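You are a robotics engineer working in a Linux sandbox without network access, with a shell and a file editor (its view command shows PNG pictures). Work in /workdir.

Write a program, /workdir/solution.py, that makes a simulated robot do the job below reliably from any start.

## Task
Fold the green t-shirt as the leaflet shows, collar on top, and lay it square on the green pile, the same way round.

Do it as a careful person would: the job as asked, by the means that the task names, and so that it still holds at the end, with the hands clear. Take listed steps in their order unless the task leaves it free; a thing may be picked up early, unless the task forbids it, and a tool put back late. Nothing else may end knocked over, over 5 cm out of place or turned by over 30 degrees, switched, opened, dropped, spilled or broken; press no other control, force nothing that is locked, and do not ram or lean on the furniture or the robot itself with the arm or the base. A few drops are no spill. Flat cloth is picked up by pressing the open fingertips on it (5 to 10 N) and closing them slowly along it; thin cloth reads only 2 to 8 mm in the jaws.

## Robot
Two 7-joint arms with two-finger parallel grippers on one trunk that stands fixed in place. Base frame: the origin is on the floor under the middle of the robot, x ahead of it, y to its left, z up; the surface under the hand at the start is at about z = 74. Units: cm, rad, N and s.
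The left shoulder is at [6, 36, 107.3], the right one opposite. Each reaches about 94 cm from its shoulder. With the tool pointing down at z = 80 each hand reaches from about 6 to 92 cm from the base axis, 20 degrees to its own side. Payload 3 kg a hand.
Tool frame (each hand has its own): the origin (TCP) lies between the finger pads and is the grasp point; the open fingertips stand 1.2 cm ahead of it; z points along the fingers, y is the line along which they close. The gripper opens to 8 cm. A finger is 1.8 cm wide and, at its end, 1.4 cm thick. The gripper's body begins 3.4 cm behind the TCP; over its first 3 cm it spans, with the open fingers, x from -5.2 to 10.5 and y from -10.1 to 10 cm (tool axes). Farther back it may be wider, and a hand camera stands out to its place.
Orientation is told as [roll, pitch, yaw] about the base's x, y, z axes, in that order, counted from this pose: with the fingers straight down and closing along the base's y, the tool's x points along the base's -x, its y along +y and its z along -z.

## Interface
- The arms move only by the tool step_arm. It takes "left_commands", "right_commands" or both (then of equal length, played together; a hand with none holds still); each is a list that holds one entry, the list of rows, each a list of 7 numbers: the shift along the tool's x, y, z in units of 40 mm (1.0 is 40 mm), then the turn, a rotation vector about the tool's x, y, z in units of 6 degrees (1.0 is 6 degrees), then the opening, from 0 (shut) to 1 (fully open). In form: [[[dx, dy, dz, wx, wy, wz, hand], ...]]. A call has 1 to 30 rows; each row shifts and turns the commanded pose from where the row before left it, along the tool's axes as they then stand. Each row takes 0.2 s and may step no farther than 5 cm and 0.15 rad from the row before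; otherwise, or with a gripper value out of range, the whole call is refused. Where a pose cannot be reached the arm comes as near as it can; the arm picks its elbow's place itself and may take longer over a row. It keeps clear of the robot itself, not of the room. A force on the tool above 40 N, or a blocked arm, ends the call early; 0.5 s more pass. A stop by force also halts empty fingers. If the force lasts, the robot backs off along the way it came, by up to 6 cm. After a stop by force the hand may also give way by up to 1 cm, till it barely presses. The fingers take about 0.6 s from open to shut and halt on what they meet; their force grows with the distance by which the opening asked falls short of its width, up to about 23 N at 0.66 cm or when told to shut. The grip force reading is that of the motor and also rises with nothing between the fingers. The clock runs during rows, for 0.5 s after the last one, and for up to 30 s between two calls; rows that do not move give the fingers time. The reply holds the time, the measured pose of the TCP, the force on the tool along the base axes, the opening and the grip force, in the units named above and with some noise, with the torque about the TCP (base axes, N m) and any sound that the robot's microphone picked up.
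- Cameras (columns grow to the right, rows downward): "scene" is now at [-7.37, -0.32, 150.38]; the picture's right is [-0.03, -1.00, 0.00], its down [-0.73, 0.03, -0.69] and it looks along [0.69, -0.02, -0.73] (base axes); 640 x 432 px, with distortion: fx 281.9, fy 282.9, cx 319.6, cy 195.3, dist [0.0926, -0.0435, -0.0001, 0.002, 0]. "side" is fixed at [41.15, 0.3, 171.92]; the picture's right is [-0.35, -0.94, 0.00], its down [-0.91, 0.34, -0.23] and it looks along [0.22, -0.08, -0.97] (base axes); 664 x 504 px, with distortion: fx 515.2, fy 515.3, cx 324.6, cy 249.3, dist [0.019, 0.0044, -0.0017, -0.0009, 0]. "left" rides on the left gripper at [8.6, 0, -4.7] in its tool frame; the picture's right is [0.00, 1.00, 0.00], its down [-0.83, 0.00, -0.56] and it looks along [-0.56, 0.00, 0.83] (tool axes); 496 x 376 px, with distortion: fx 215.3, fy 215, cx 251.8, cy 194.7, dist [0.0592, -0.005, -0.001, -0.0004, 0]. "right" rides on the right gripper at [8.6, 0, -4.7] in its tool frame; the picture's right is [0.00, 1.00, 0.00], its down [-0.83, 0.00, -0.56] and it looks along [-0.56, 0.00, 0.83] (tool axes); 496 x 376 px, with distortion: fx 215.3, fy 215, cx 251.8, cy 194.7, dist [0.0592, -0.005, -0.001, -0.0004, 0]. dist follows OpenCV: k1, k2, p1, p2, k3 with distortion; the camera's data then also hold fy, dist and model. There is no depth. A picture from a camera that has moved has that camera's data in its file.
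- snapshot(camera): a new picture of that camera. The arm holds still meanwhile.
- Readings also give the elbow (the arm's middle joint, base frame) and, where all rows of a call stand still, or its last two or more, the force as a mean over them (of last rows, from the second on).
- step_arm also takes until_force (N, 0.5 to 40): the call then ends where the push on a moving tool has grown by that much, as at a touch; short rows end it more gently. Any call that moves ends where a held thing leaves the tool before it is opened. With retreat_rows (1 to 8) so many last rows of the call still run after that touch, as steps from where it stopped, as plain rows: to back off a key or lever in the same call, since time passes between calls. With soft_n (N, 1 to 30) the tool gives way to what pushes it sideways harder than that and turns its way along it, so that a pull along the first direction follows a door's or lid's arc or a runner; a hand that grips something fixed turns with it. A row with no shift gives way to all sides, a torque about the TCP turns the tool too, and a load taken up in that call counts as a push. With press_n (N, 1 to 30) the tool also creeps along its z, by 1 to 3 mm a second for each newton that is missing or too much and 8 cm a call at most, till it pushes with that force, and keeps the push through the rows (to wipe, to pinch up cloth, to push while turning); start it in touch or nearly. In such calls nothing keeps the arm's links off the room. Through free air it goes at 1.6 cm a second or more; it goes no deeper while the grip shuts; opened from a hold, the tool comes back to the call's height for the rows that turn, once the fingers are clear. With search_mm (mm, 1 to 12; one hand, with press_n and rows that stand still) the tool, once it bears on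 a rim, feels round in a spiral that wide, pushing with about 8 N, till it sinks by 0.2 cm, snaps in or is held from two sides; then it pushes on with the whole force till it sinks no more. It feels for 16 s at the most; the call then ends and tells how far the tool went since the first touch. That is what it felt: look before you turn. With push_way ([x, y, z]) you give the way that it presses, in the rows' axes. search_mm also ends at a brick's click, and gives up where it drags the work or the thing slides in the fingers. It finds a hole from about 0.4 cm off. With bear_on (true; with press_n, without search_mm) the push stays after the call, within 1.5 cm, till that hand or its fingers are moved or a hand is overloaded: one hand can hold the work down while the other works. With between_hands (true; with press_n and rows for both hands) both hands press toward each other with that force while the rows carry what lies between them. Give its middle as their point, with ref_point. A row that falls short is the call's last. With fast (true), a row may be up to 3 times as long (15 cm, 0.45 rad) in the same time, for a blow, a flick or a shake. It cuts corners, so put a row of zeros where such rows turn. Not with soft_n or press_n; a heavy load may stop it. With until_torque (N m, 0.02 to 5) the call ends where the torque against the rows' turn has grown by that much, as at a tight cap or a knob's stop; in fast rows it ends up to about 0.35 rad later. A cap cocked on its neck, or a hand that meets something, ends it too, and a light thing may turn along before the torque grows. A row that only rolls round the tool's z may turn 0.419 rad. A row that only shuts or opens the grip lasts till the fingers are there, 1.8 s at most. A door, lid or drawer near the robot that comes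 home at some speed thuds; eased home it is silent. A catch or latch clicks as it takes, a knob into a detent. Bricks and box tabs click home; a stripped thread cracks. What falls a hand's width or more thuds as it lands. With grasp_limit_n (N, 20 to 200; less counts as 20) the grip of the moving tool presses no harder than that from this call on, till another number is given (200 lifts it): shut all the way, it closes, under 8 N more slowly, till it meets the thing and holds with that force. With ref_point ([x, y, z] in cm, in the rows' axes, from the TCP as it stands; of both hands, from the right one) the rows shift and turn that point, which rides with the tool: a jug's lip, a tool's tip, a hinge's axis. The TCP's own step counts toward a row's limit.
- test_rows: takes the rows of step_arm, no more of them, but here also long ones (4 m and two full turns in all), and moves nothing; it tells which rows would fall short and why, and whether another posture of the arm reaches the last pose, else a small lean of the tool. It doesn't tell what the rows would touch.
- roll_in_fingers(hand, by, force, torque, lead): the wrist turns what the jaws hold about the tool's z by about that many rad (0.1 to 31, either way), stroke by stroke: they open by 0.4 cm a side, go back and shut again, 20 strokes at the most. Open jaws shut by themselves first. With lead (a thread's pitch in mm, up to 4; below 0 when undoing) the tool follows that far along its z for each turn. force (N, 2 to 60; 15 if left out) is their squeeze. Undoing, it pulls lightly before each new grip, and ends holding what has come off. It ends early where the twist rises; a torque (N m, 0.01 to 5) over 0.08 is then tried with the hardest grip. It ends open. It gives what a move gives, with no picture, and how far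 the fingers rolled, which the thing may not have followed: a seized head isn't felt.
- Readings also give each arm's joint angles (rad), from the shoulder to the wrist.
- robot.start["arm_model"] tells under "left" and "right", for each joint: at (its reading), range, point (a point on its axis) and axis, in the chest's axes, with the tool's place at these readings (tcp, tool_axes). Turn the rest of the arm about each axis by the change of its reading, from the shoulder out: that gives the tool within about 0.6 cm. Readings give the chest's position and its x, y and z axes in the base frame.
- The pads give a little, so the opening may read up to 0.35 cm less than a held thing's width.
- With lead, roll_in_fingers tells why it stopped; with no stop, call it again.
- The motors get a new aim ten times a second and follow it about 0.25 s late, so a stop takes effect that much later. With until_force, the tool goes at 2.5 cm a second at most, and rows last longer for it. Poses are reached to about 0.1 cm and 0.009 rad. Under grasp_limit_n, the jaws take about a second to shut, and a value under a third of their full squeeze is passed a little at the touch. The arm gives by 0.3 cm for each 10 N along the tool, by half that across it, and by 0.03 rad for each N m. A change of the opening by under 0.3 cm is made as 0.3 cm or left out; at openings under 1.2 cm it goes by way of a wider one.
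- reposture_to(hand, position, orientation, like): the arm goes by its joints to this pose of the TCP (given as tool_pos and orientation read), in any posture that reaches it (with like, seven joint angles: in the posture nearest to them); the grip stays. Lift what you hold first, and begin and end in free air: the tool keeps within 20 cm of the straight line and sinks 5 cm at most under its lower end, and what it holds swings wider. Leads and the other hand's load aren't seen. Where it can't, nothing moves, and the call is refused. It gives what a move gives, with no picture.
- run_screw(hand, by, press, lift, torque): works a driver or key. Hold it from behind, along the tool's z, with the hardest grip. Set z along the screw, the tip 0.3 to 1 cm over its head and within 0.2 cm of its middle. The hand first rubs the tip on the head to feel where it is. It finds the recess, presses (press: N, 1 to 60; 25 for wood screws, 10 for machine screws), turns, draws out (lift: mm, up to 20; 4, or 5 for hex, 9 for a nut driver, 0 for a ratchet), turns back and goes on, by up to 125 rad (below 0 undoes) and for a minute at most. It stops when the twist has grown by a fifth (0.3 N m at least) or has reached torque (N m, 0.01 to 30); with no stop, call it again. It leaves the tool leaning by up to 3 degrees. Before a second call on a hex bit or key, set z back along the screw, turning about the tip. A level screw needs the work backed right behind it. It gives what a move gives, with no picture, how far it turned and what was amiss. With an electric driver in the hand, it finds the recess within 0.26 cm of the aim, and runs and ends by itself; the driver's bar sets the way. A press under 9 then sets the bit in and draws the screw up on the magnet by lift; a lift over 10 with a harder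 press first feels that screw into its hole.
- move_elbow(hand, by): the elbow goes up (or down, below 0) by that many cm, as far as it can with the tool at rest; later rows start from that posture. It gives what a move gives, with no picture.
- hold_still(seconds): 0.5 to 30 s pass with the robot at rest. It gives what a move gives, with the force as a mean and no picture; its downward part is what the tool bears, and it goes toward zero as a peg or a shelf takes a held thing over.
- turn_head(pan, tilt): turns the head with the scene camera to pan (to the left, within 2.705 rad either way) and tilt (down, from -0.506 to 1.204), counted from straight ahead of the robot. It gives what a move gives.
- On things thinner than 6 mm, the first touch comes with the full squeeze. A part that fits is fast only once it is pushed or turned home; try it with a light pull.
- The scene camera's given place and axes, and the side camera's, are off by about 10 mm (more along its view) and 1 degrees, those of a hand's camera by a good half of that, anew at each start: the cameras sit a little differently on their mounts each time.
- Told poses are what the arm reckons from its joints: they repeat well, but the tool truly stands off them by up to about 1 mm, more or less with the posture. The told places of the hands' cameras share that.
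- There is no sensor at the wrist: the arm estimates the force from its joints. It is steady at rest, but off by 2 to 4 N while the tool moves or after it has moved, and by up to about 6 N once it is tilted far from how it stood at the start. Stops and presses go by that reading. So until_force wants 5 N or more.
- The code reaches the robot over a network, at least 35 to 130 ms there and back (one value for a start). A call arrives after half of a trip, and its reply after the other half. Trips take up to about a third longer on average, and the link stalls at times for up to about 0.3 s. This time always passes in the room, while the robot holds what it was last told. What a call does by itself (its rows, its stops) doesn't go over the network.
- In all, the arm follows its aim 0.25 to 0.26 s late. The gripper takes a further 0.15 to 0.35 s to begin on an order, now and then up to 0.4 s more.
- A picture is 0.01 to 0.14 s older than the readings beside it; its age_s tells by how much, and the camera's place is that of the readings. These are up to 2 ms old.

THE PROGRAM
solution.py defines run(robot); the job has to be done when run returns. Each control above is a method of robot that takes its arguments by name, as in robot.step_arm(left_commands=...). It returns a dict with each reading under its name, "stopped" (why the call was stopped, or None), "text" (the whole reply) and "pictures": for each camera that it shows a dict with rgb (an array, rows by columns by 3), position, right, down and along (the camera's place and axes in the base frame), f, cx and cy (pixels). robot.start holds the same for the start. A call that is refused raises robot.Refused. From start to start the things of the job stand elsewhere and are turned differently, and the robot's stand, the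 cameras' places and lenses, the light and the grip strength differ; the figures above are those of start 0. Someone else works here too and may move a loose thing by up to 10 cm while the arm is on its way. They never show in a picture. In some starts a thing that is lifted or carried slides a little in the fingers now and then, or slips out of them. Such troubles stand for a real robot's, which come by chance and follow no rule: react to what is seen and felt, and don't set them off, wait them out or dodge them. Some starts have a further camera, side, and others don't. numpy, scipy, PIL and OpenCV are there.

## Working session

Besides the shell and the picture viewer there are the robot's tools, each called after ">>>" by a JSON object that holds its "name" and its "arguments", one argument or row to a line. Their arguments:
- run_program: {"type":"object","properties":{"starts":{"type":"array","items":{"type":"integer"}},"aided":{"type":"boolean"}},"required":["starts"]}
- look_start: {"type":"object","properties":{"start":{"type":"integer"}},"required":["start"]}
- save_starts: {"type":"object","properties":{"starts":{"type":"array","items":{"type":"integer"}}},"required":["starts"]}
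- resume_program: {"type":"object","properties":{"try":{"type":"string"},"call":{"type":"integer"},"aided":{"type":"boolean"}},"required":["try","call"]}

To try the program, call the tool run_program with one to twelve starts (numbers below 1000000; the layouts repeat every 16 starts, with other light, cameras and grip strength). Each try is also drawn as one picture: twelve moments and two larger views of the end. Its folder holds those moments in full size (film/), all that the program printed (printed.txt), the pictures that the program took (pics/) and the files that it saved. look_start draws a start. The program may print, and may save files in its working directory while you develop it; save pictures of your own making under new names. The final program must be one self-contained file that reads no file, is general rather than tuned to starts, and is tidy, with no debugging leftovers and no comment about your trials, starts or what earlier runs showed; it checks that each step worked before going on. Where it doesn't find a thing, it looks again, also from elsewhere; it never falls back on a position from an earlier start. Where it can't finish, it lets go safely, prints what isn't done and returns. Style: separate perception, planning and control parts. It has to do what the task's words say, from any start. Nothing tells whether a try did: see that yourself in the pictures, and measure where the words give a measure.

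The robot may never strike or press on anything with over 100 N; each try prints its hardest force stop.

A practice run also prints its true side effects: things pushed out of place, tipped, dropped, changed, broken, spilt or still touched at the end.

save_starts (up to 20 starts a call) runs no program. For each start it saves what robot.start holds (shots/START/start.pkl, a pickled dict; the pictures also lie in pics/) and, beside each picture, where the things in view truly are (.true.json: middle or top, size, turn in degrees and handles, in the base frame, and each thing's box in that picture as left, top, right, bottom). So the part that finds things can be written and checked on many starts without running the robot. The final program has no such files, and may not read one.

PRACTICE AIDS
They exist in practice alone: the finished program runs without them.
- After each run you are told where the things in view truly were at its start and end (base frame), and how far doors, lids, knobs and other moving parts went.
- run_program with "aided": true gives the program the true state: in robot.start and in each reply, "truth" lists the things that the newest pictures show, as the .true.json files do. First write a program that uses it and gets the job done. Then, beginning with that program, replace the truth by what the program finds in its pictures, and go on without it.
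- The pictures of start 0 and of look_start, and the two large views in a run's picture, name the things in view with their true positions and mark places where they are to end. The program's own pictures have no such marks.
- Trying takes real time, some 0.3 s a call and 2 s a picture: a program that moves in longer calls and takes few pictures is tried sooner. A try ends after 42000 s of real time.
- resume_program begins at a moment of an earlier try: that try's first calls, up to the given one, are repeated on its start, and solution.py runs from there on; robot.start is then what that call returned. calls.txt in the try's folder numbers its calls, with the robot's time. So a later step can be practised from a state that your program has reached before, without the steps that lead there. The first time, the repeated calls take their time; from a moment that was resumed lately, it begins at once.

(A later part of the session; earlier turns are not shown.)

View /workdir/pics/a.png

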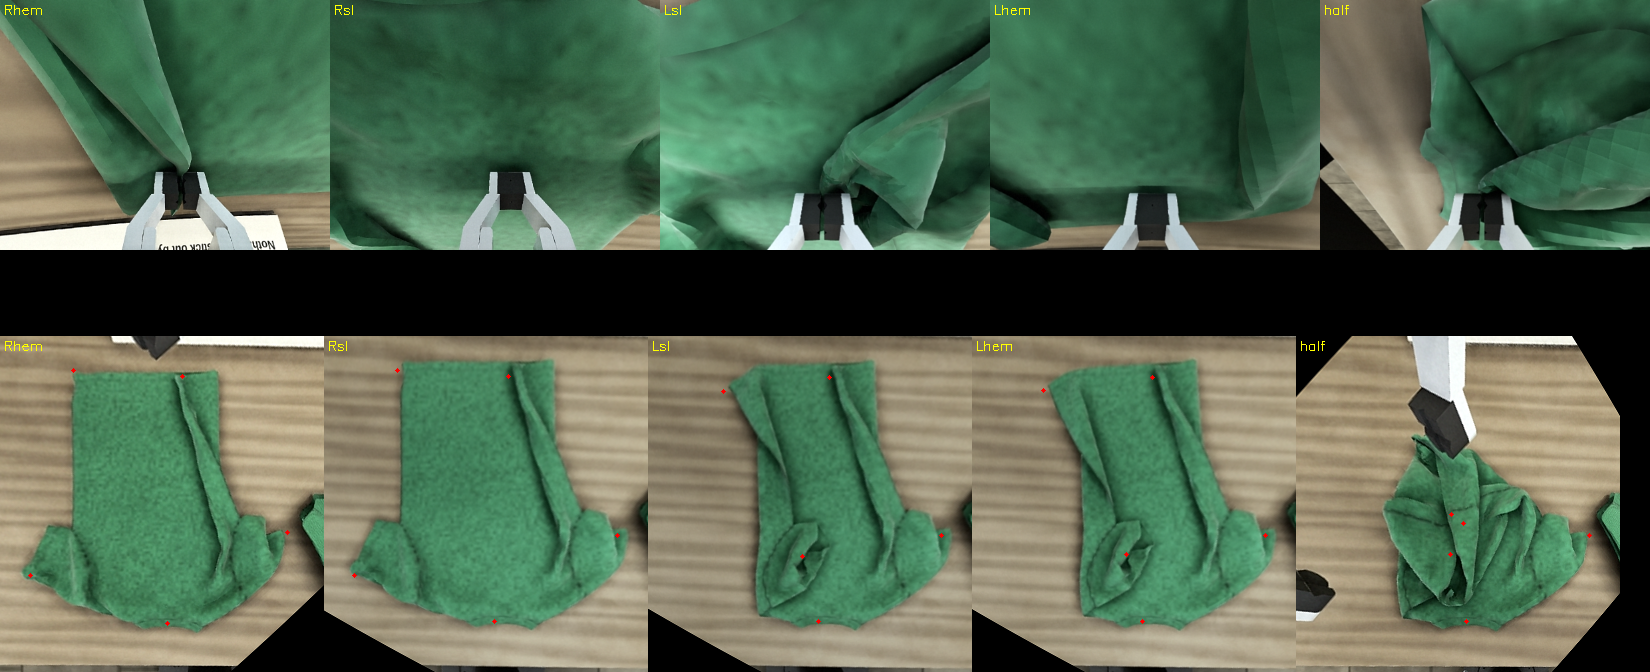

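```bash
cd /workdir; ls; ls dev runs; cat dev/ctl.py
```

```text
dev
pics
runs
shots
solution.py
start0
dev:
ctl.py
devlog.py
e1.py
e2.py
e3.py
e4.py
e5.py
exlib.py
fake.py
kin0.py
lib.py
lib0.py
per.py
show.py
t.py
viz.py

runs:
002_start0
003_start6
003_start8
003_start9
004_start0
004_start12
004_start13
004_start15
004_start16
004_start21
004_start25
004_start29
004_start5
004_start6
004_start8
004_start9
005_start0
006_start0
import time, pickle
import numpy as np, cv2
from scipy.spatial.transform import Rotation

HANDS = ('left', 'right')
SHOULDER = {'left': np.array([6.0, 36.0, 107.3]), 'right': np.array([6.0, -36.0, 107.3])}
YAW_RANGE = {'left': (-3.4, 1.8), 'right': (-1.8, 3.4)}
DOWN = np.diag([-1.0, 1.0, -1.0])
TIP = 1.2

def unit(v):
    v = np.asarray(v, float)
    return v / max(np.linalg.norm(v), 1e-9)
def heading(v): return float(np.arctan2(v[1], v[0]))
def along(a): return np.array([np.cos(a), np.sin(a)])
def across(v): return np.array([-v[1], v[0]])
def wrap(a): return (a + np.pi) % (2 * np.pi) - np.pi
def at(xy, z): return np.array([xy[0], xy[1], z], float)
def other(hand): return 'right' if hand == 'left' else 'left'
def bearing(hand, p): return heading(np.asarray(p)[:2] - SHOULDER[hand][:2])

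def tool_axes(yaw, lean):
    return Rotation.from_rotvec([lean[1], -lean[0], 0]).as_matrix() @ Rotation.from_euler('z', yaw).as_matrix() @ DOWN

def wrist_span(hand, p, lean):
    z = tool_axes(0, lean)[:, 2]
    flange = np.asarray(p) - 21.0 * z - SHOULDER[hand]
    out = at(unit(flange[:2]), 0)
    return float(np.linalg.norm(flange - 8.8 * unit(out - (out @ z) * z)))

def needed_lean(hand, p, way=None, most=1.2):
    out = along(bearing(hand, p))
    way = out if way is None else way * np.sign(way @ out + 1e-9)
    span = wrist_span(hand, p, (0, 0))
    if 24.5 <= span <= 69.5:
        return np.zeros(2)
    sign = 1 if span > 40 else -1
    for t in np.arange(0.02, most, 0.02):
        if 24.5 <= wrist_span(hand, p, sign * t * way) <= 69.5:
            break
    return sign * t * way

class Pose:
    def __init__(self, p=None, yaw=None, grip=None, lean=None):
        self.p, self.yaw, self.grip, self.lean = p, yaw, grip, lean

class Arms:
    def __init__(self, robot):
        self.robot, self.reading = robot, robot.start
        self.aim = {}
        for hand in HANDS:
            self._sync(hand)
            self.aim[hand][6] = 0.0 if self.reading[hand + '_grip_force'] > 5 else self.width(hand) / 8
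    def position(self, hand): return np.array(self.reading[hand + '_tool_pos'], float)
    def width(self, hand): return float(self.reading[hand + '_gripper_width'])
    def yaw(self, hand): return float(self.aim[hand][3])
    def _sync(self, hand):
        axes = Rotation.from_euler('xyz', self.reading[hand + '_orientation']).as_matrix() @ DOWN
        z = axes[:, 2]
        lean = unit(z[:2]) * np.arccos(np.clip(-z[2], -1, 1))
        yaw = heading((tool_axes(0, lean) @ DOWN).T @ axes @ DOWN[:, 0])
        p = self.position(hand)
        middle = bearing(hand, p) + np.mean(YAW_RANGE[hand])
        grip = self.aim[hand][6] if hand in self.aim else 1.0
        self.aim[hand] = np.r_[p, middle + wrap(yaw - middle), lean, grip]
    def yaws(self, hand, p, yaw, period=np.pi):
        low, high = np.array(YAW_RANGE[hand]) + bearing(hand, p)
        options = [yaw + k * period for k in range(-4, 5) if low <= yaw + k * period <= high]
        return sorted(options, key=lambda a: abs(a - self.yaw(hand)))
    def _knots(self, hand, poses):
        knots = [self.aim[hand]]
        for q in poses:
            last = knots[-1]
            p = last[:3] if q.p is None else np.asarray(q.p, float)
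            lean = q.lean if q.lean is not None else last[4:6] if q.p is None else needed_lean(hand, p)
            knots.append(np.r_[p, last[3] if q.yaw is None else q.yaw, lean, last[6] if q.grip is None else q.grip])
        return np.array(knots)
    def _sample(self, ways, speed, ease):
        knots = {h: self._knots(h, w if isinstance(w, list) else [w]) for h, w in ways.items()}
        steps = np.array([np.diff(k, axis=0) for k in knots.values()])
        turn = np.abs(steps[..., 3]) + np.linalg.norm(steps[..., 4:6], axis=-1)
        spans = np.maximum(np.linalg.norm(steps[..., :3], axis=-1) / (0.2 * speed), turn / (0.36 if speed > 24 else 0.14))
        marks = np.r_[0, np.cumsum(np.maximum(spans.max(0), 1e-3))]
        n = int(np.ceil(marks[-1] + (1.0 if ease else 0.0)))
        pace = np.ones(n)
        if ease: pace[[0, -1]] = 0.5
        ticks = np.cumsum(pace) / pace.sum() * marks[-1]
        return {h: np.stack([np.interp(ticks, marks, c) for c in k.T], 1) for h, k in knots.items()}
    def _rows(self, hand, states):
        rows, last = [], self.aim[hand]
        for s in states:
            a, b = tool_axes(last[3], last[4:6]), tool_axes(s[3], s[4:6])
            turn = Rotation.from_matrix(a.T @ b).as_rotvec()
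            rows.append([float(v) for v in np.r_[a.T @ (s[:3] - last[:3]) / 4, turn / np.radians(6), np.clip(s[6], 0, 1)]])
            last = s
        return rows
    def _play(self, states, **options):
        total = len(next(iter(states.values())))
        for i in range(0, total, 30):
            rows = {h + '_commands': [self._rows(h, s[i:i + 30])] for h, s in states.items()}
            self.reading = self.robot.step_arm(**rows, **options)
            stopped = self.reading['stopped']
            for h, s in states.items():
                self.aim[h] = s[i:i + 30][-1].copy()
                if stopped or 'press_n' in options or np.linalg.norm(self.aim[h][:3] - self.position(h)) > 1.0:
                    self._sync(h)
            if stopped:
                return stopped
        return None
    def move(self, ways, speed=40.0, ease=True, **options):
        if speed > 24: options['fast'] = True
        return self._play(self._sample(ways, speed, ease), **options)
    def grip(self, hands, *openings, **options):
        return self._play({h: np.array([np.r_[self.aim[h][:6], g] for g in openings]) for h in hands}, **options)
```

```bash
cd /workdir/dev; cat per.py devlog.py exlib.py
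```

```text
from scipy.optimize import least_squares

class View:
    def __init__(self, picture, camera, mount=None):
        self.rgb, self.camera, self.lens = picture['rgb'], camera, picture
        self.told_axes = np.array([picture['right'], picture['down'], picture['along']], float).T
        self.told_place = np.array(picture['position'], float)
        self.remount(np.zeros(6) if mount is None else mount)
    def remount(self, mount):
        self.place = self.told_place + self.told_axes @ mount[:3]
        self.axes = self.told_axes @ cv2.Rodrigues(np.array(mount[3:], float))[0]
    def project(self, points):
        q = (np.asarray(points, float) - self.place) @ self.axes
        depth = np.maximum(q[..., 2], 1e-3)
        x, y = q[..., 0] / depth, q[..., 1] / depth
        k1, k2, p1, p2, k3 = self.lens['dist']
        r2 = x * x + y * y
        outside = r2 > 2.6
        r2 = np.minimum(r2, 2.6)
        gain = 1 + r2 * (k1 + r2 * (k2 + r2 * k3))
        u = self.lens['f'] * (x * gain + 2 * p1 * x * y + p2 * (r2 + 2 * x * x)) + self.lens['cx']
        v = self.lens['fy'] * (y * gain + 2 * p2 * x * y + p1 * (r2 + 2 * y * y)) + self.lens['cy']
        return np.clip(np.stack([np.where(outside, -1e3, u), v], -1), -1e4, 1e4)
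    def sample(self, points):
        uv = self.project(points).astype(np.float32)
        height, width = self.rgb.shape[:2]
        seen = (uv[..., 0] > 1) & (uv[..., 0] < width - 2) & (uv[..., 1] > 1) & (uv[..., 1] < height - 2)
        return cv2.remap(np.ascontiguousarray(self.rgb), uv[..., 0], uv[..., 1], cv2.INTER_LINEAR).astype(np.float32), seen

class Chart:
    """A view resampled on a plane; cell (row, col) lies at origin + (row, col) * cell in the plane's axes."""
    def __init__(self, view, low, high, z=None, cell=0.25, frame=None):
        self.origin, self.cell = np.array(low, float), cell
        a, b = np.meshgrid(np.arange(low[0], high[0], cell), np.arange(low[1], high[1], cell), indexing='ij')
        self.xy = np.stack([a, b], -1)
        points = np.stack([a, b, np.full_like(a, z)], -1) if frame is None else frame[0] + self.xy @ frame[1:]
        self.rgb, self.seen = view.sample(points)
        red, green, blue = np.moveaxis(cv2.GaussianBlur(self.rgb, (0, 0), 0.6), -1, 0)
        self.greenness = (green - red) / (green + red + 8)
        self.green = (self.greenness > 0.17) & (green > blue * 0.98) & self.seen
    def cells(self, xy):
        return np.clip(np.round((np.asarray(xy) - self.origin) / self.cell).astype(int), 0, np.array(self.seen.shape) - 1)

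def disc(radius):
    return cv2.getStructuringElement(cv2.MORPH_ELLIPSE, (2 * radius + 1, 2 * radius + 1))
def blobs(mask, least=1):
    count, labels, stats, _ = cv2.connectedComponentsWithStats(mask.astype(np.uint8), connectivity=4)
    order = 1 + np.argsort(-stats[1:, cv2.CC_STAT_AREA])
    return [labels == k for k in order if stats[k, cv2.CC_STAT_AREA] >= least]
def hull(mask):
    out = np.zeros(mask.shape, np.uint8)
    cv2.fillConvexPoly(out, cv2.convexHull(cv2.findNonZero(mask.astype(np.uint8))), 1)
    return out > 0
def grow(mask, cells):
    operation = cv2.dilate if cells > 0 else cv2.erode
    return operation(mask.astype(np.uint8), disc(abs(int(cells)))) > 0
def filled(mask):
    out = np.zeros(mask.shape, np.uint8)
    cv2.drawContours(out, cv2.findContours(mask.astype(np.uint8), cv2.RETR_EXTERNAL, cv2.CHAIN_APPROX_SIMPLE)[0], -1, 1, -1)
    return out > 0

def print_marks(view, near, z):
    """Three marks of the print on the pile (the sun and the two ends of the white part), or None."""
    chart = Chart(view, near - 20, near + 20, z, 0.2)
    red, green, blue = np.moveaxis(chart.rgb, -1, 0)
    yellow = (red - blue > 0.42 * red) & (red > 0.9 * green) & (green > 0.68 * red) & (red > 90) & chart.seen
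    body = filled(grow(grow(chart.green, 3), -3))
    for sun in blobs(yellow & body, 4 / 0.04):
        middle = chart.xy[sun].mean(0)
        close = np.linalg.norm(chart.xy - middle, axis=-1) < 14.5
        base = np.median(red[chart.green & close])
        top = np.percentile(red[sun], 60)
        bright = (red > (base + top) / 2) & close & grow(body, -1) & ~grow(sun, 2)
        parts = [b for b in blobs(bright, 3 / 0.04)]
        if not parts or not 6 < sun.sum() * 0.04 < 20:
            continue
        white = np.any(parts, axis=0)
        if not 40 < white.sum() * 0.04 < 110 or not chart.seen[grow(white | sun, 4)].all():
            continue
        weight = np.clip((red - base) / (np.median(red[white]) - base) * 2 - 0.5, 0, 1) * grow(white, 2) * ~grow(sun, 2)
        xy, w = chart.xy[weight > 0], weight[weight > 0]
        centre = np.average(xy, 0, w)
        spread, axes = np.linalg.eigh(np.cov(xy.T, aweights=w))
        arm = axes[:, 1] * np.sqrt(spread[1]) * np.sign(across(middle - centre) @ axes[:, 1])
        return np.array([middle, centre + arm, centre - arm]), white.sum() * 0.04
    return None

def calibrate(views, near, top):
    """Fits each camera's mount error and the pile's height so that all views agree on the print."""
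    names = sorted({v.camera for v in views})
    mounts = {n: np.zeros(6) for n in names}
    for _ in range(2):
        found = [(v, print_marks(v, near, top)) for v in views]
        found = [(v, m) for v, m in found if m is not None]
        usual = np.median([m[1] for _, m in found])
        found = [(v, m[0]) for v, m in found if abs(m[1] / usual - 1) < 0.2]
        pixels = [v.project(np.c_[m, np.full(3, top)]) for v, m in found]
        scale = np.concatenate([np.repeat([1.0, 0.017] if n == 'scene' else [0.55, 0.01], 3) for n in names])
        def misfit(x):
            marks = np.c_[x[:6].reshape(3, 2), np.full(3, x[6])]
            out = [x[7:], [(x[6] - top) / 2]]
            for (v, _), uv in zip(found, pixels):
                k = 6 * names.index(v.camera)
                v.remount(x[7 + k:13 + k] * scale[k:k + 6])
                error = v.project(marks) - uv
                shift = error.mean(0)
                out += [shift / 0.5, (error - shift).ravel() / 0.35]
            return np.concatenate(out)
        first = np.r_[np.mean([m for _, m in found], 0).ravel(), top, np.zeros(len(scale))]
        fit = least_squares(misfit, first, loss='soft_l1', f_scale=2.0, max_nfev=12)
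        top, near = fit.x[6], fit.x[:6].reshape(3, 2).mean(0)
        mounts = {n: (fit.x[7:] * scale)[6 * i:6 * i + 6] for i, n in enumerate(names)}
        for v in views:
            v.remount(mounts[v.camera])
    return mounts, fit.x[:6].reshape(3, 2), top, np.sqrt(np.mean(fit.fun[len(scale) + 1:] ** 2)), [v.camera for v, _ in found]
class Spy:
    """dev only: logs every call"""
    def __init__(s, robot):
        s._r=robot; s.start=robot.start; s.Refused=robot.Refused; s.t0=time.time(); s.n=0; s.f=open('log.txt','w'); s.truth=robot.start.get('truth'); s.pics=[]; s.tag=''; s.data={}
    def say(s,*a):
        print(*a,file=s.f); s.f.flush()
    def tee(s):
        for t in s.truth or []:
            if t['name']=='green t-shirt': s._tee=t
        return getattr(s,'_tee',None)
    def __getattr__(s,name):
        if name.startswith('_'): raise AttributeError(name)
        fn=getattr(s._r,name)
        def call(**kw):
            r=fn(**kw); s.n+=1
            if r.get('truth'): s.truth=r['truth']
            t=s.tee()
            if name=='snapshot':
                c=kw['camera']; p=dict(r['pictures'][c]); s.say(f'#{s.n} snap {c} [{s.tag}] pic{len(s.pics)}')
                p['png']=cv2.imencode('.png',np.ascontiguousarray(p.pop('rgb')[...,::-1]))[1]; p.update(cam=c,tag=s.tag,tee=t,n=s.n,truth=s.truth,reading=getattr(s,'_last',None)); s.pics.append(p)
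                pickle.dump(s.pics,open('pics.pkl','wb'))
            elif 'left_tool_pos' in r:
                s._last={k:v for k,v in r.items() if k not in('pictures','text','truth')}
                hs=[h for h in('left','right') if h+'_commands' in kw or kw.get('hand')==h]
                s.say(f"#{s.n} {time.time()-s.t0:.0f}s clk{r['clock']} [{s.tag}] {name if name!='step_arm' else ''} "+' '.join(f"{h[0].upper()}{np.round(r[h+'_tool_pos'],1).tolist()} F{r[h+'_contact_force']} w{r[h+'_gripper_width']}" for h in hs)+(f" STOP {r['stopped'][:90]}" if r['stopped'] else ''))
                extra=[l for l in r['text'].split('\n') if ':' not in l[:32] or 'sound' in l or 'short' in l]
                extra=[l for l in extra if 'joints allow' not in l and not l.startswith('stopped')]
                if extra: s.say('      TEXT',extra)
                if t: s.say('        T',t['own_corners'],t['neck'],t['top_z'],t['lies_open'])
            return r
        return call
import traceback
Z=74.0
PARK={'left':np.array([35,55,108.]),'right':np.array([35,-55,108.])}
def park(A,*hands): A.move({h:[Pose(at(A.position(h),max(95,A.position(h)[2]))),Pose(PARK[h],bearing(h,PARK[h])*0.5)] for h in hands},speed=60)
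def look(S,A,h,c,tag,hgt=42,yaw=None):
    S.tag=tag
    yaw=bearing(h,c) if yaw is None else yaw
    p=at(c-along(yaw)*3,Z+hgt-7)
    lean=-0.3*along(yaw)
    while wrist_span(h,p,lean)>69: p[:2]-=along(yaw); lean*=0.93
    while wrist_span(h,p,lean)<25: p[:2]+=along(yaw)
    w={h:[Pose(at(A.position(h),max(88,A.position(h)[2]))),Pose(p,yaw,1,lean)]}
    o=other(h)
    if np.linalg.norm(A.position(o)-PARK[o])>5: w[o]=[Pose(at(A.position(o)+unit(PARK[o]-A.position(o))*15,max(90,A.position(o)[2]))),Pose(PARK[o],bearing(o,PARK[o])*0.5)]
    A.move(w,speed=60); S.snapshot(camera=h)
def corners(S):
    t=S.tee(); return np.array(t['own_corners']+[t['neck']])
def pinch(S,A,spots,opening=3.0,z=75.25,shift=None,pics=False):
    """spots: hand->(xy, yaw)"""
    ways={}; down={}
    for h,(p,yaw) in spots.items():
        lean=needed_lean(h,at(p,Z+TIP),along(yaw),0.32)
        ways[h]=[Pose(at(A.position(h),max(84,A.position(h)[2]))),Pose(at(p,83),yaw,opening/8,lean),Pose(at(p,z+1.3),lean=lean)]
        down[h]=Pose(at(p,z),lean=lean)
    A.move(ways,speed=45); A.move(down,speed=3.5,ease=False)
    if pics:
        for h in spots: S.snapshot(camera=h)
    if shift is None: A.grip(list(spots),0)
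    else: A.move({h:Pose(at(spots[h][0]+shift[h],z),grip=0,lean=down[h].lean) for h in spots},speed=2,ease=False); A.grip(list(spots),0)
    if pics:
        for h in spots: S.snapshot(camera=h)
def let_go(A,hands,opening=3.0):
    A.grip(hands,opening/8)
    A.move({h:Pose(A.aim[h][:3]+[0,0,9],lean=A.aim[h][4:6]) for h in hands},speed=24)
def run(robot):
    S=Spy(robot)
    try: body(S,Arms(S))
    except Exception:
        S.say(traceback.format_exc()); print('EXC',traceback.format_exc()[-150:])
def arc(p,q,h,z1,n=8,z0=75.3):
    return [at(p+(q-p)*(1-np.cos(t))/2,z0+h*np.sin(t)+(z1-z0)*t/np.pi) for t in np.linspace(0,np.pi,n+1)[1:]]
def fold(S,A,h,p,q,yaw0,yaw1,z1,opening=2.6,hf=0.8,speed=16,z=75.25):
    p=np.array(p,float);q=np.array(q,float)
    pinch(S,A,{h:(p,yaw0)},opening,z=z)
    pts=arc(p,q,hf*np.linalg.norm(q-p)/2,z1)
    A.move({h:[Pose(w,yaw0+(yaw1-yaw0)*(i+1)/len(pts)) for i,w in enumerate(pts)]},speed=speed)
    S.snapshot(camera=h); let_go(A,[h])
```

```bash
cd /workdir/dev; cat e3.py e4.py e5.py viz.py show.py fake.py
```

```text
LAY={(60,0):(0,29,85,-11),(44,14):(5,19,67,-15),(49,7):(6,22,71,-22),(46,5):(8,19,64,-23),(53,4):(9,29,75,-27),(59,-1):(12,26,72,-15),(46,-10):(13,19,62,-35),(59,-17):(15,27,85,-31)}
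Z=74.0
PARK={'left':np.array([35,55,108.]),'right':np.array([35,-55,108.])}
def park(A,*hands): A.move({h:[Pose(at(A.position(h),max(95,A.position(h)[2]))),Pose(PARK[h],bearing(h,PARK[h])*0.5)] for h in hands},speed=60)
def look(S,A,h,c,tag,hgt=42,yaw=None):
    S.tag=tag
    yaw=bearing(h,c) if yaw is None else yaw
    p=at(c-along(yaw)*3,Z+hgt-7)
    lean=-0.3*along(yaw)
    while wrist_span(h,p,lean)>69: p[:2]-=along(yaw); lean*=0.93
    while wrist_span(h,p,lean)<25: p[:2]+=along(yaw)
    A.move({h:[Pose(at(A.position(h),max(88,A.position(h)[2]))),Pose(p,yaw,1,lean)]},speed=60); S.snapshot(camera=h)
def corners(S):
    t=S.tee(); return np.array(t['own_corners']+[t['neck']])
def pinch(S,A,spots,opening=4.0,force=5):
    """spots: hand->(xy, closing dir, yaw or None)"""
    ways={}
    for h,(p,c,yaw) in spots.items():
        if yaw is None: yaw=A.yaws(h,p,heading(c)-np.pi/2)[0]
        lean=needed_lean(h,at(p,Z+TIP),across(c),0.32)
        ways[h]=[Pose(at(A.position(h),max(84,A.position(h)[2]))),Pose(at(p,84),yaw,opening/8,lean),Pose(at(p,Z+TIP+1.8),lean=lean)]
    A.move(ways,speed=45)
    for h,(p,c,yaw) in spots.items():
        A.move({h:Pose(at(p,Z+TIP-0.4),lean=A.aim[h][4:6])},speed=2.5,ease=False,until_force=force)
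    A.grip(list(spots),0)
def let_go(A,hands,opening=3.0):
    A.grip(hands,opening/8)
    A.move({h:Pose(A.aim[h][:3]+[0,0,9],lean=A.aim[h][4:6]) for h in hands},speed=24)
def rope(S,A,h,start,way,top,keep):
    A.move({h:[Pose(at(A.position(h),92)),Pose(at(start,top))]},speed=40)
    S.tag='hang'; S.snapshot(camera='scene')
    oc=corners(S)[:4]; k=np.argmin(oc[:,2]); L=top-oc[k,2]
    run_=min(L-5,keep)
    A.move({h:[Pose(at(start,Z+L)),Pose(at(start+way*(run_+4),Z+L-run_))]},speed=28)
    return k
def arc(p,q,h,z1,n=6):
    return [at(p+(q-p)*(1-np.cos(t))/2,Z+TIP+h*np.sin(t)+(z1-TIP)*t/np.pi) for t in np.linspace(0,np.pi,n+1)[1:]]
def run(robot):
    S=Spy(robot); A=Arms(S)
    c=np.array(S.tee()['centre'][:2]); lay,edge,leaf,pl=LAY[(int(c[0]),int(c[1]))]
    var={13:0,8:0,9:1,15:2,6:1,0:2,5:3,12:3}[lay]
    S.say('layout',lay,'var',var)
    pile=np.array([t['centre'] for t in S.truth if t['name'].startswith('folded')][0][:2])
    S.tag='survey'; park(A,*HANDS); S.snapshot(camera='scene')
    for k,(dx,y,z,yaw,lx,ly) in enumerate([(42,22,106,-0.3,-0.15,0),(50,22,100,-1.5,0,0.1),(38,30,100,0.5,0.0,-0.3),(60,24,104,-2.3,0,-0.1)]):
        S.tag=f'cal{k}'
        A.move({h:Pose([dx,s*y,z],s*yaw,1,np.array([lx,s*ly])) for h,s in zip(HANDS,(1,-1))},speed=60)
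        for h in HANDS: S.snapshot(camera=h)
    park(A,'right'); S.tag='heap'
    A.move({'left':[Pose(at(c,92),-0.6,1),Pose(at(c,78.5))]},speed=30); A.grip(['left'],0)
    x0=edge+22; y0=max(pl+16,-5); st=np.array([x0,y0])
    k=rope(S,A,'left',st,np.array([0,1.]),120,40); let_go(A,['left'],7)
    look(S,A,'left',st+[0,8],'rope1')
    S.tag='tip1'; oc=corners(S); p=oc[k,:2]+[0,1.5]
    pinch(S,A,{'left':(p,np.array([1.,0]),-np.pi/2)})
    rope(S,A,'left',st,np.array([0,1.]),130,30)
    look(S,A,'right',st,'rope2',30)
    oc=corners(S); S.tag='tip2'; k=int(np.argmin(oc[:4,1])); p=oc[k,:2]+[0,1.0]
    pinch(S,A,{'right':(p,np.array([1.,0]),np.pi/2)},3.0)
    yc=max(pl+27,0); xs=edge+24
    def stretch():
        S.tag='stretch'
        A.move({'left':[Pose(at(A.position('left'),100)),Pose([xs,yc+21,118],-np.pi/2)],'right':[Pose(at(A.position('right'),95)),Pose([xs,yc-21,118],np.pi/2)]},speed=35)
        A.move({'left':Pose([xs,yc+26,118]),'right':Pose([xs,yc-26,118])},speed=2.5,ease=False,until_force=5)
        S.snapshot(camera='scene')
        oc=corners(S); return [[i for i in range(4) if np.linalg.norm(oc[i]-A.position(h))<5.5] for h in HANDS]
    def lay_down(x1,drop):
        S.tag='lay'
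        ys={h:A.position(h)[1]-s*0.7 for h,s in zip(HANDS,(1,-1))}
        x0=min(x1+drop+2,leaf-8)
        A.move({h:[Pose([x0,ys[h],Z+drop+2]),Pose([x0-12,ys[h],Z+drop-9]),Pose([x1+8,ys[h],Z+5]),Pose([x1,ys[h],Z+TIP+.6])] for h in HANDS},speed=22)
    held=stretch(); S.say('held',held)
    if held[1]!=[2]:
        lay_down(edge+8,30); let_go(A,['right'])
        look(S,A,'right',np.array([edge+24,yc-5]),'diag')
        oc=corners(S); d=unit(oc[4,:2]-oc[2,:2]); S.tag='tip3'
        pinch(S,A,{'right':(oc[2,:2]+1.5*d,across(d),A.yaws('right',oc[2],heading(d),2*np.pi)[0])},3.0)
        held=stretch(); S.say('held',held)
    lay_down(edge+10,33); let_go(A,HANDS)
    park(A,'right'); cen=np.array([edge+23,yc]); look(S,A,'left',cen,'flat')
    if held!=[[3],[2]]: return
    oc=corners(S)[:,:2]; o=(oc[0]+oc[1])/2; u=unit(oc[4]-o); v=across(u)
    S.say('frame',[np.round([(q-o)@u,(q-o)@v],1).tolist() for q in oc])
    for hem,sl,h in ((1,2,'right'),(0,3,'left')):
        oc=corners(S)[:,:2]; s=np.sign((oc[sl]-o)@v); n=v*s
        def mirror(p): return p-n*(2*((p-o)@n-9.0))
        def fold(spots,tag):
            S.tag=tag; pinch(S,A,{g:(p,cl,None) for g,(p,cl) in spots.items()},3.5)
            A.move({g:[Pose(q) for q in arc(p,mirror(p),max(2.5,0.6*((p-o)@n-9)),2.2)] for g,(p,cl) in spots.items()},speed=15)
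            S.snapshot(camera='scene'); let_go(A,list(spots))
        ph=oc[hem]-n*1.0+u*1.5; d=unit(oc[4]-oc[sl]); ps=oc[sl]+d*1.5-u*1.0; pm=oc[hem]-n*1.0+u*17
        if var==0: fold({h:(ph,n),other(h):(ps,u)},'both')
        else:
            for nm in {1:('sleeve','hem'),2:('hem','sleeve'),3:('mid','sleeve')}[var]:
                oc=corners(S)[:,:2]
                if nm=='sleeve':
                    q=oc[sl]+d*1.5-u*1.0; S.tag=nm; pinch(S,A,{h:(q,u,None)},3.5)
                    A.move({h:[Pose(w) for w in arc(q,mirror(ps),8,2.4)]},speed=15); let_go(A,[h])
                else: fold({h:(oc[hem]-n*1.0+u*1.5 if nm=='hem' else pm,n)},nm)
                look(S,A,h,cen,'after '+nm)
        if var==0: park(A,other(h)); look(S,A,h,cen,'after both')
        park(A,h)
def body(S,A):
    S.snapshot(camera='left'); oc=corners(S)[:,:2]
    S.tag='hempinch'
    pinch(S,A,{'left':(oc[0]+[-0.5,-1.6],-np.pi/2),'right':(oc[1]+[-0.5,1.6],np.pi/2)},3.0,pics=True)
    d=(A.position('left')[1]-A.position('right')[1])/2; yc=10
    S.tag='lift'
    A.move({h:[Pose(A.position(h)+[-4,0,6])] for h in HANDS},speed=20)
    for h in HANDS: S.snapshot(camera=h)
    A.move({h:[Pose([52,yc+s*d,102]),Pose([36,yc+s*d,122])] for h,s in zip(HANDS,(1,-1))},speed=30)
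    S.tag='hang'; S.snapshot(camera='scene')
    A.move({h:[Pose([33,yc+s*d,117]),Pose([45,yc+s*d,104]),Pose([66,yc+s*d,82]),Pose([75,yc+s*d,76.2])] for h,s in zip(HANDS,(1,-1))},speed=22)
    S.tag='laid'
    for h in HANDS: S.snapshot(camera=h)
    let_go(A,HANDS)
    look(S,A,'left',np.array([53,yc]),'flat')
def body(S,A):
    r=S.test_rows(right_commands=[[[0,0,0,0,0,0,1],[-30,0,0,0,0,0,1]]]); S.say({k:v for k,v in r.items() if k!='truth'})
    r=S.test_rows(right_commands=[[[0,0,0,0,0,0,1],[-1,0,0,0,0,0,1]]]); S.say({k:v for k,v in r.items() if k!='truth'})
    c=np.array([55,9.6]); park(A,'left')
    S.tag='Rhem'; fold(S,A,'right',[73.5,-5.7],[73.5,6.0],0,0,76.0); look(S,A,'right',c,'Rhem')
    S.tag='Rsl'; fold(S,A,'right',[46,-12.4],[46,12.0],0,0,76.2); look(S,A,'left',c,'Rsl')
    S.tag='Lsl'; fold(S,A,'left',[45.5,29.6],[45.5,9.2],0.28,-0.28,76.5); look(S,A,'left',c,'Lsl')
    oc=corners(S)
    S.tag='Lhem'; fold(S,A,'left',[73.5,oc[0,1]],[73.5,38.8-oc[0,1]],0,0,76.0); look(S,A,'left',c,'Lhem')
    oc=corners(S); hm=(oc[0,:2]+oc[1,:2])/2
    S.tag='half'; fold(S,A,'left',[hm[0]-.3,9.8],[oc[4,0]+3.5,9.6],-np.pi/2,-np.pi/2,77.5,3.0,hf=0.85,speed=22); look(S,A,'right',np.array([46,9.6]),'half',32)
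import numpy as np, cv2, pickle, json
def project(c,P):
    P=np.asarray(P,float)-np.asarray(c['position'])
    z=P@np.asarray(c['along']); z=np.where(z>1e-3,z,1e-3); x=P@np.asarray(c['right'])/z; y=P@np.asarray(c['down'])/z
    k1,k2,p1,p2,k3=c['dist']; r2=x*x+y*y; bad=r2>3.0; r2=np.minimum(r2,3.0)
    d=1+k1*r2+k2*r2*r2+k3*r2**3
    u=c['f']*(x*d+2*p1*x*y+p2*(r2+2*x*x))+c['cx']; v=c['fy']*(y*d+p1*(r2+2*y*y)+2*p2*x*y)+c['cy']
    u=np.where(bad,-1e3,u)
    return np.stack([u,v],-1)
def top(c,x0=10,x1=115,y0=-80,y1=100,s=3,z=74):
    X,Y=np.meshgrid(x1-np.arange(int((x1-x0)*s))/s,y1-np.arange(int((y1-y0)*s))/s,indexing='ij')
    uv=project(c,np.stack([X,Y,np.full_like(X,z)],-1)).astype(np.float32)
    im=cv2.remap(np.ascontiguousarray(c['rgb'][...,::-1]),uv[...,0],uv[...,1],cv2.INTER_CUBIC)
    return im,(lambda p:(int(round((y1-p[1])*s)),int(round((x1-p[0])*s))))
def load(path):
    c=json.load(open(path+'.json')); c['rgb']=cv2.imread(path+'.png')[...,::-1]; return c
def grid(ims,n):
    h=max(i.shape[0] for i in ims); w=max(i.shape[1] for i in ims)
    ims=[cv2.copyMakeBorder(i,0,h-i.shape[0],0,w-i.shape[1],cv2.BORDER_CONSTANT) for i in ims]
    while len(ims)%n: ims.append(np.zeros_like(ims[0]))
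    return np.vstack([np.hstack(ims[i:i+n]) for i in range(0,len(ims),n)])
import sys,glob
from viz import *
def pics(run):
    P=pickle.load(open(f'/workdir/runs/{run}/pics.pkl','rb'))
    for p in P: p['rgb']=cv2.imdecode(p['png'],1)[...,::-1]
    return P
def topc(p,c=None,half=(30,34),s=6,mark=True):
    t=p.get('tee'); c=t['centre'] if c is None else c
    im,px=top(p,c[0]-half[0],c[0]+half[0],c[1]-half[1],c[1]+half[1],s)
    if mark and t:
        for q in t['own_corners']+[t['neck']]: cv2.circle(im,px(q),2,(0,0,255),-1)
    return im
def label(im,t): cv2.putText(im,t,(3,14),0,.45,(0,255,255),1); return im
def runs(n): return sorted((r.split('/')[-1] for r in glob.glob(f'/workdir/runs/{n}_*')),key=lambda r:int(r.split('start')[1].split('_')[0]))
def piletruth(r):
    i=int(r.split('start')[1].split('_')[0])%16
    T=json.load(open(f'/workdir/shots/{i}/pics/000_scene.true.json'))['things']
    return max([t for t in T if t['name'].startswith('folded')],key=lambda t:t['centre'][2])
"""kinematics-only stand-in for smoke tests"""
import numpy as np, pickle, sys, importlib.util, json, os
from scipy.spatial.transform import Rotation as Rot
D=np.diag([-1.,1,-1])
class Fake:
    class Refused(Exception): pass
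    def __init__(s,i):
        s.start=pickle.load(open(f'/workdir/shots/{i}/start.pkl','rb')); s.start['truth']=json.load(open(f'/workdir/shots/{i}/pics/000_scene.true.json'))['things']
        s.r=dict(s.start); s.clock=0
    def step_arm(s,fast=False,**kw):
        r=dict(s.r)
        for h in('left','right'):
            if h+'_commands' not in kw: continue
            rows=kw[h+'_commands'][0]; assert 1<=len(rows)<=30
            p=np.array(r[h+'_tool_pos'],float); R=Rot.from_euler('xyz',r[h+'_orientation']).as_matrix()@D
            for w in rows:
                w=np.array(w); m=3 if fast else 1
                assert np.linalg.norm(w[:3])*4<=5*m+1e-6 and np.linalg.norm(w[3:6])*np.radians(6)<=.15*m+1e-6,(w,fast)
                p=p+R@w[:3]*4; R=R@Rot.from_rotvec(w[3:6]*np.radians(6)).as_matrix()
            r[h+'_tool_pos']=p.tolist(); r[h+'_orientation']=Rot.from_matrix(R@D).as_euler('xyz').tolist(); r[h+'_gripper_width']=max(.4,8*w[6])
        s.clock+=.2*len(rows)+.5; r['clock']=round(s.clock,1); s.r=r; return r
    def test_rows(s,**kw): return {"text":"","stopped":None}
    def snapshot(s,camera): return {'pictures':{camera:s.start['pictures'][camera]},'stopped':None}
if __name__=='__main__':
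    sp=importlib.util.spec_from_file_location('sol','/workdir/solution.py'); m=importlib.util.module_from_spec(sp); sp.loader.exec_module(m)
    os.makedirs('/tmp/f',exist_ok=True); os.chdir('/tmp/f')
    for i in sys.argv[1:]: m.run(Fake(int(i)))
```

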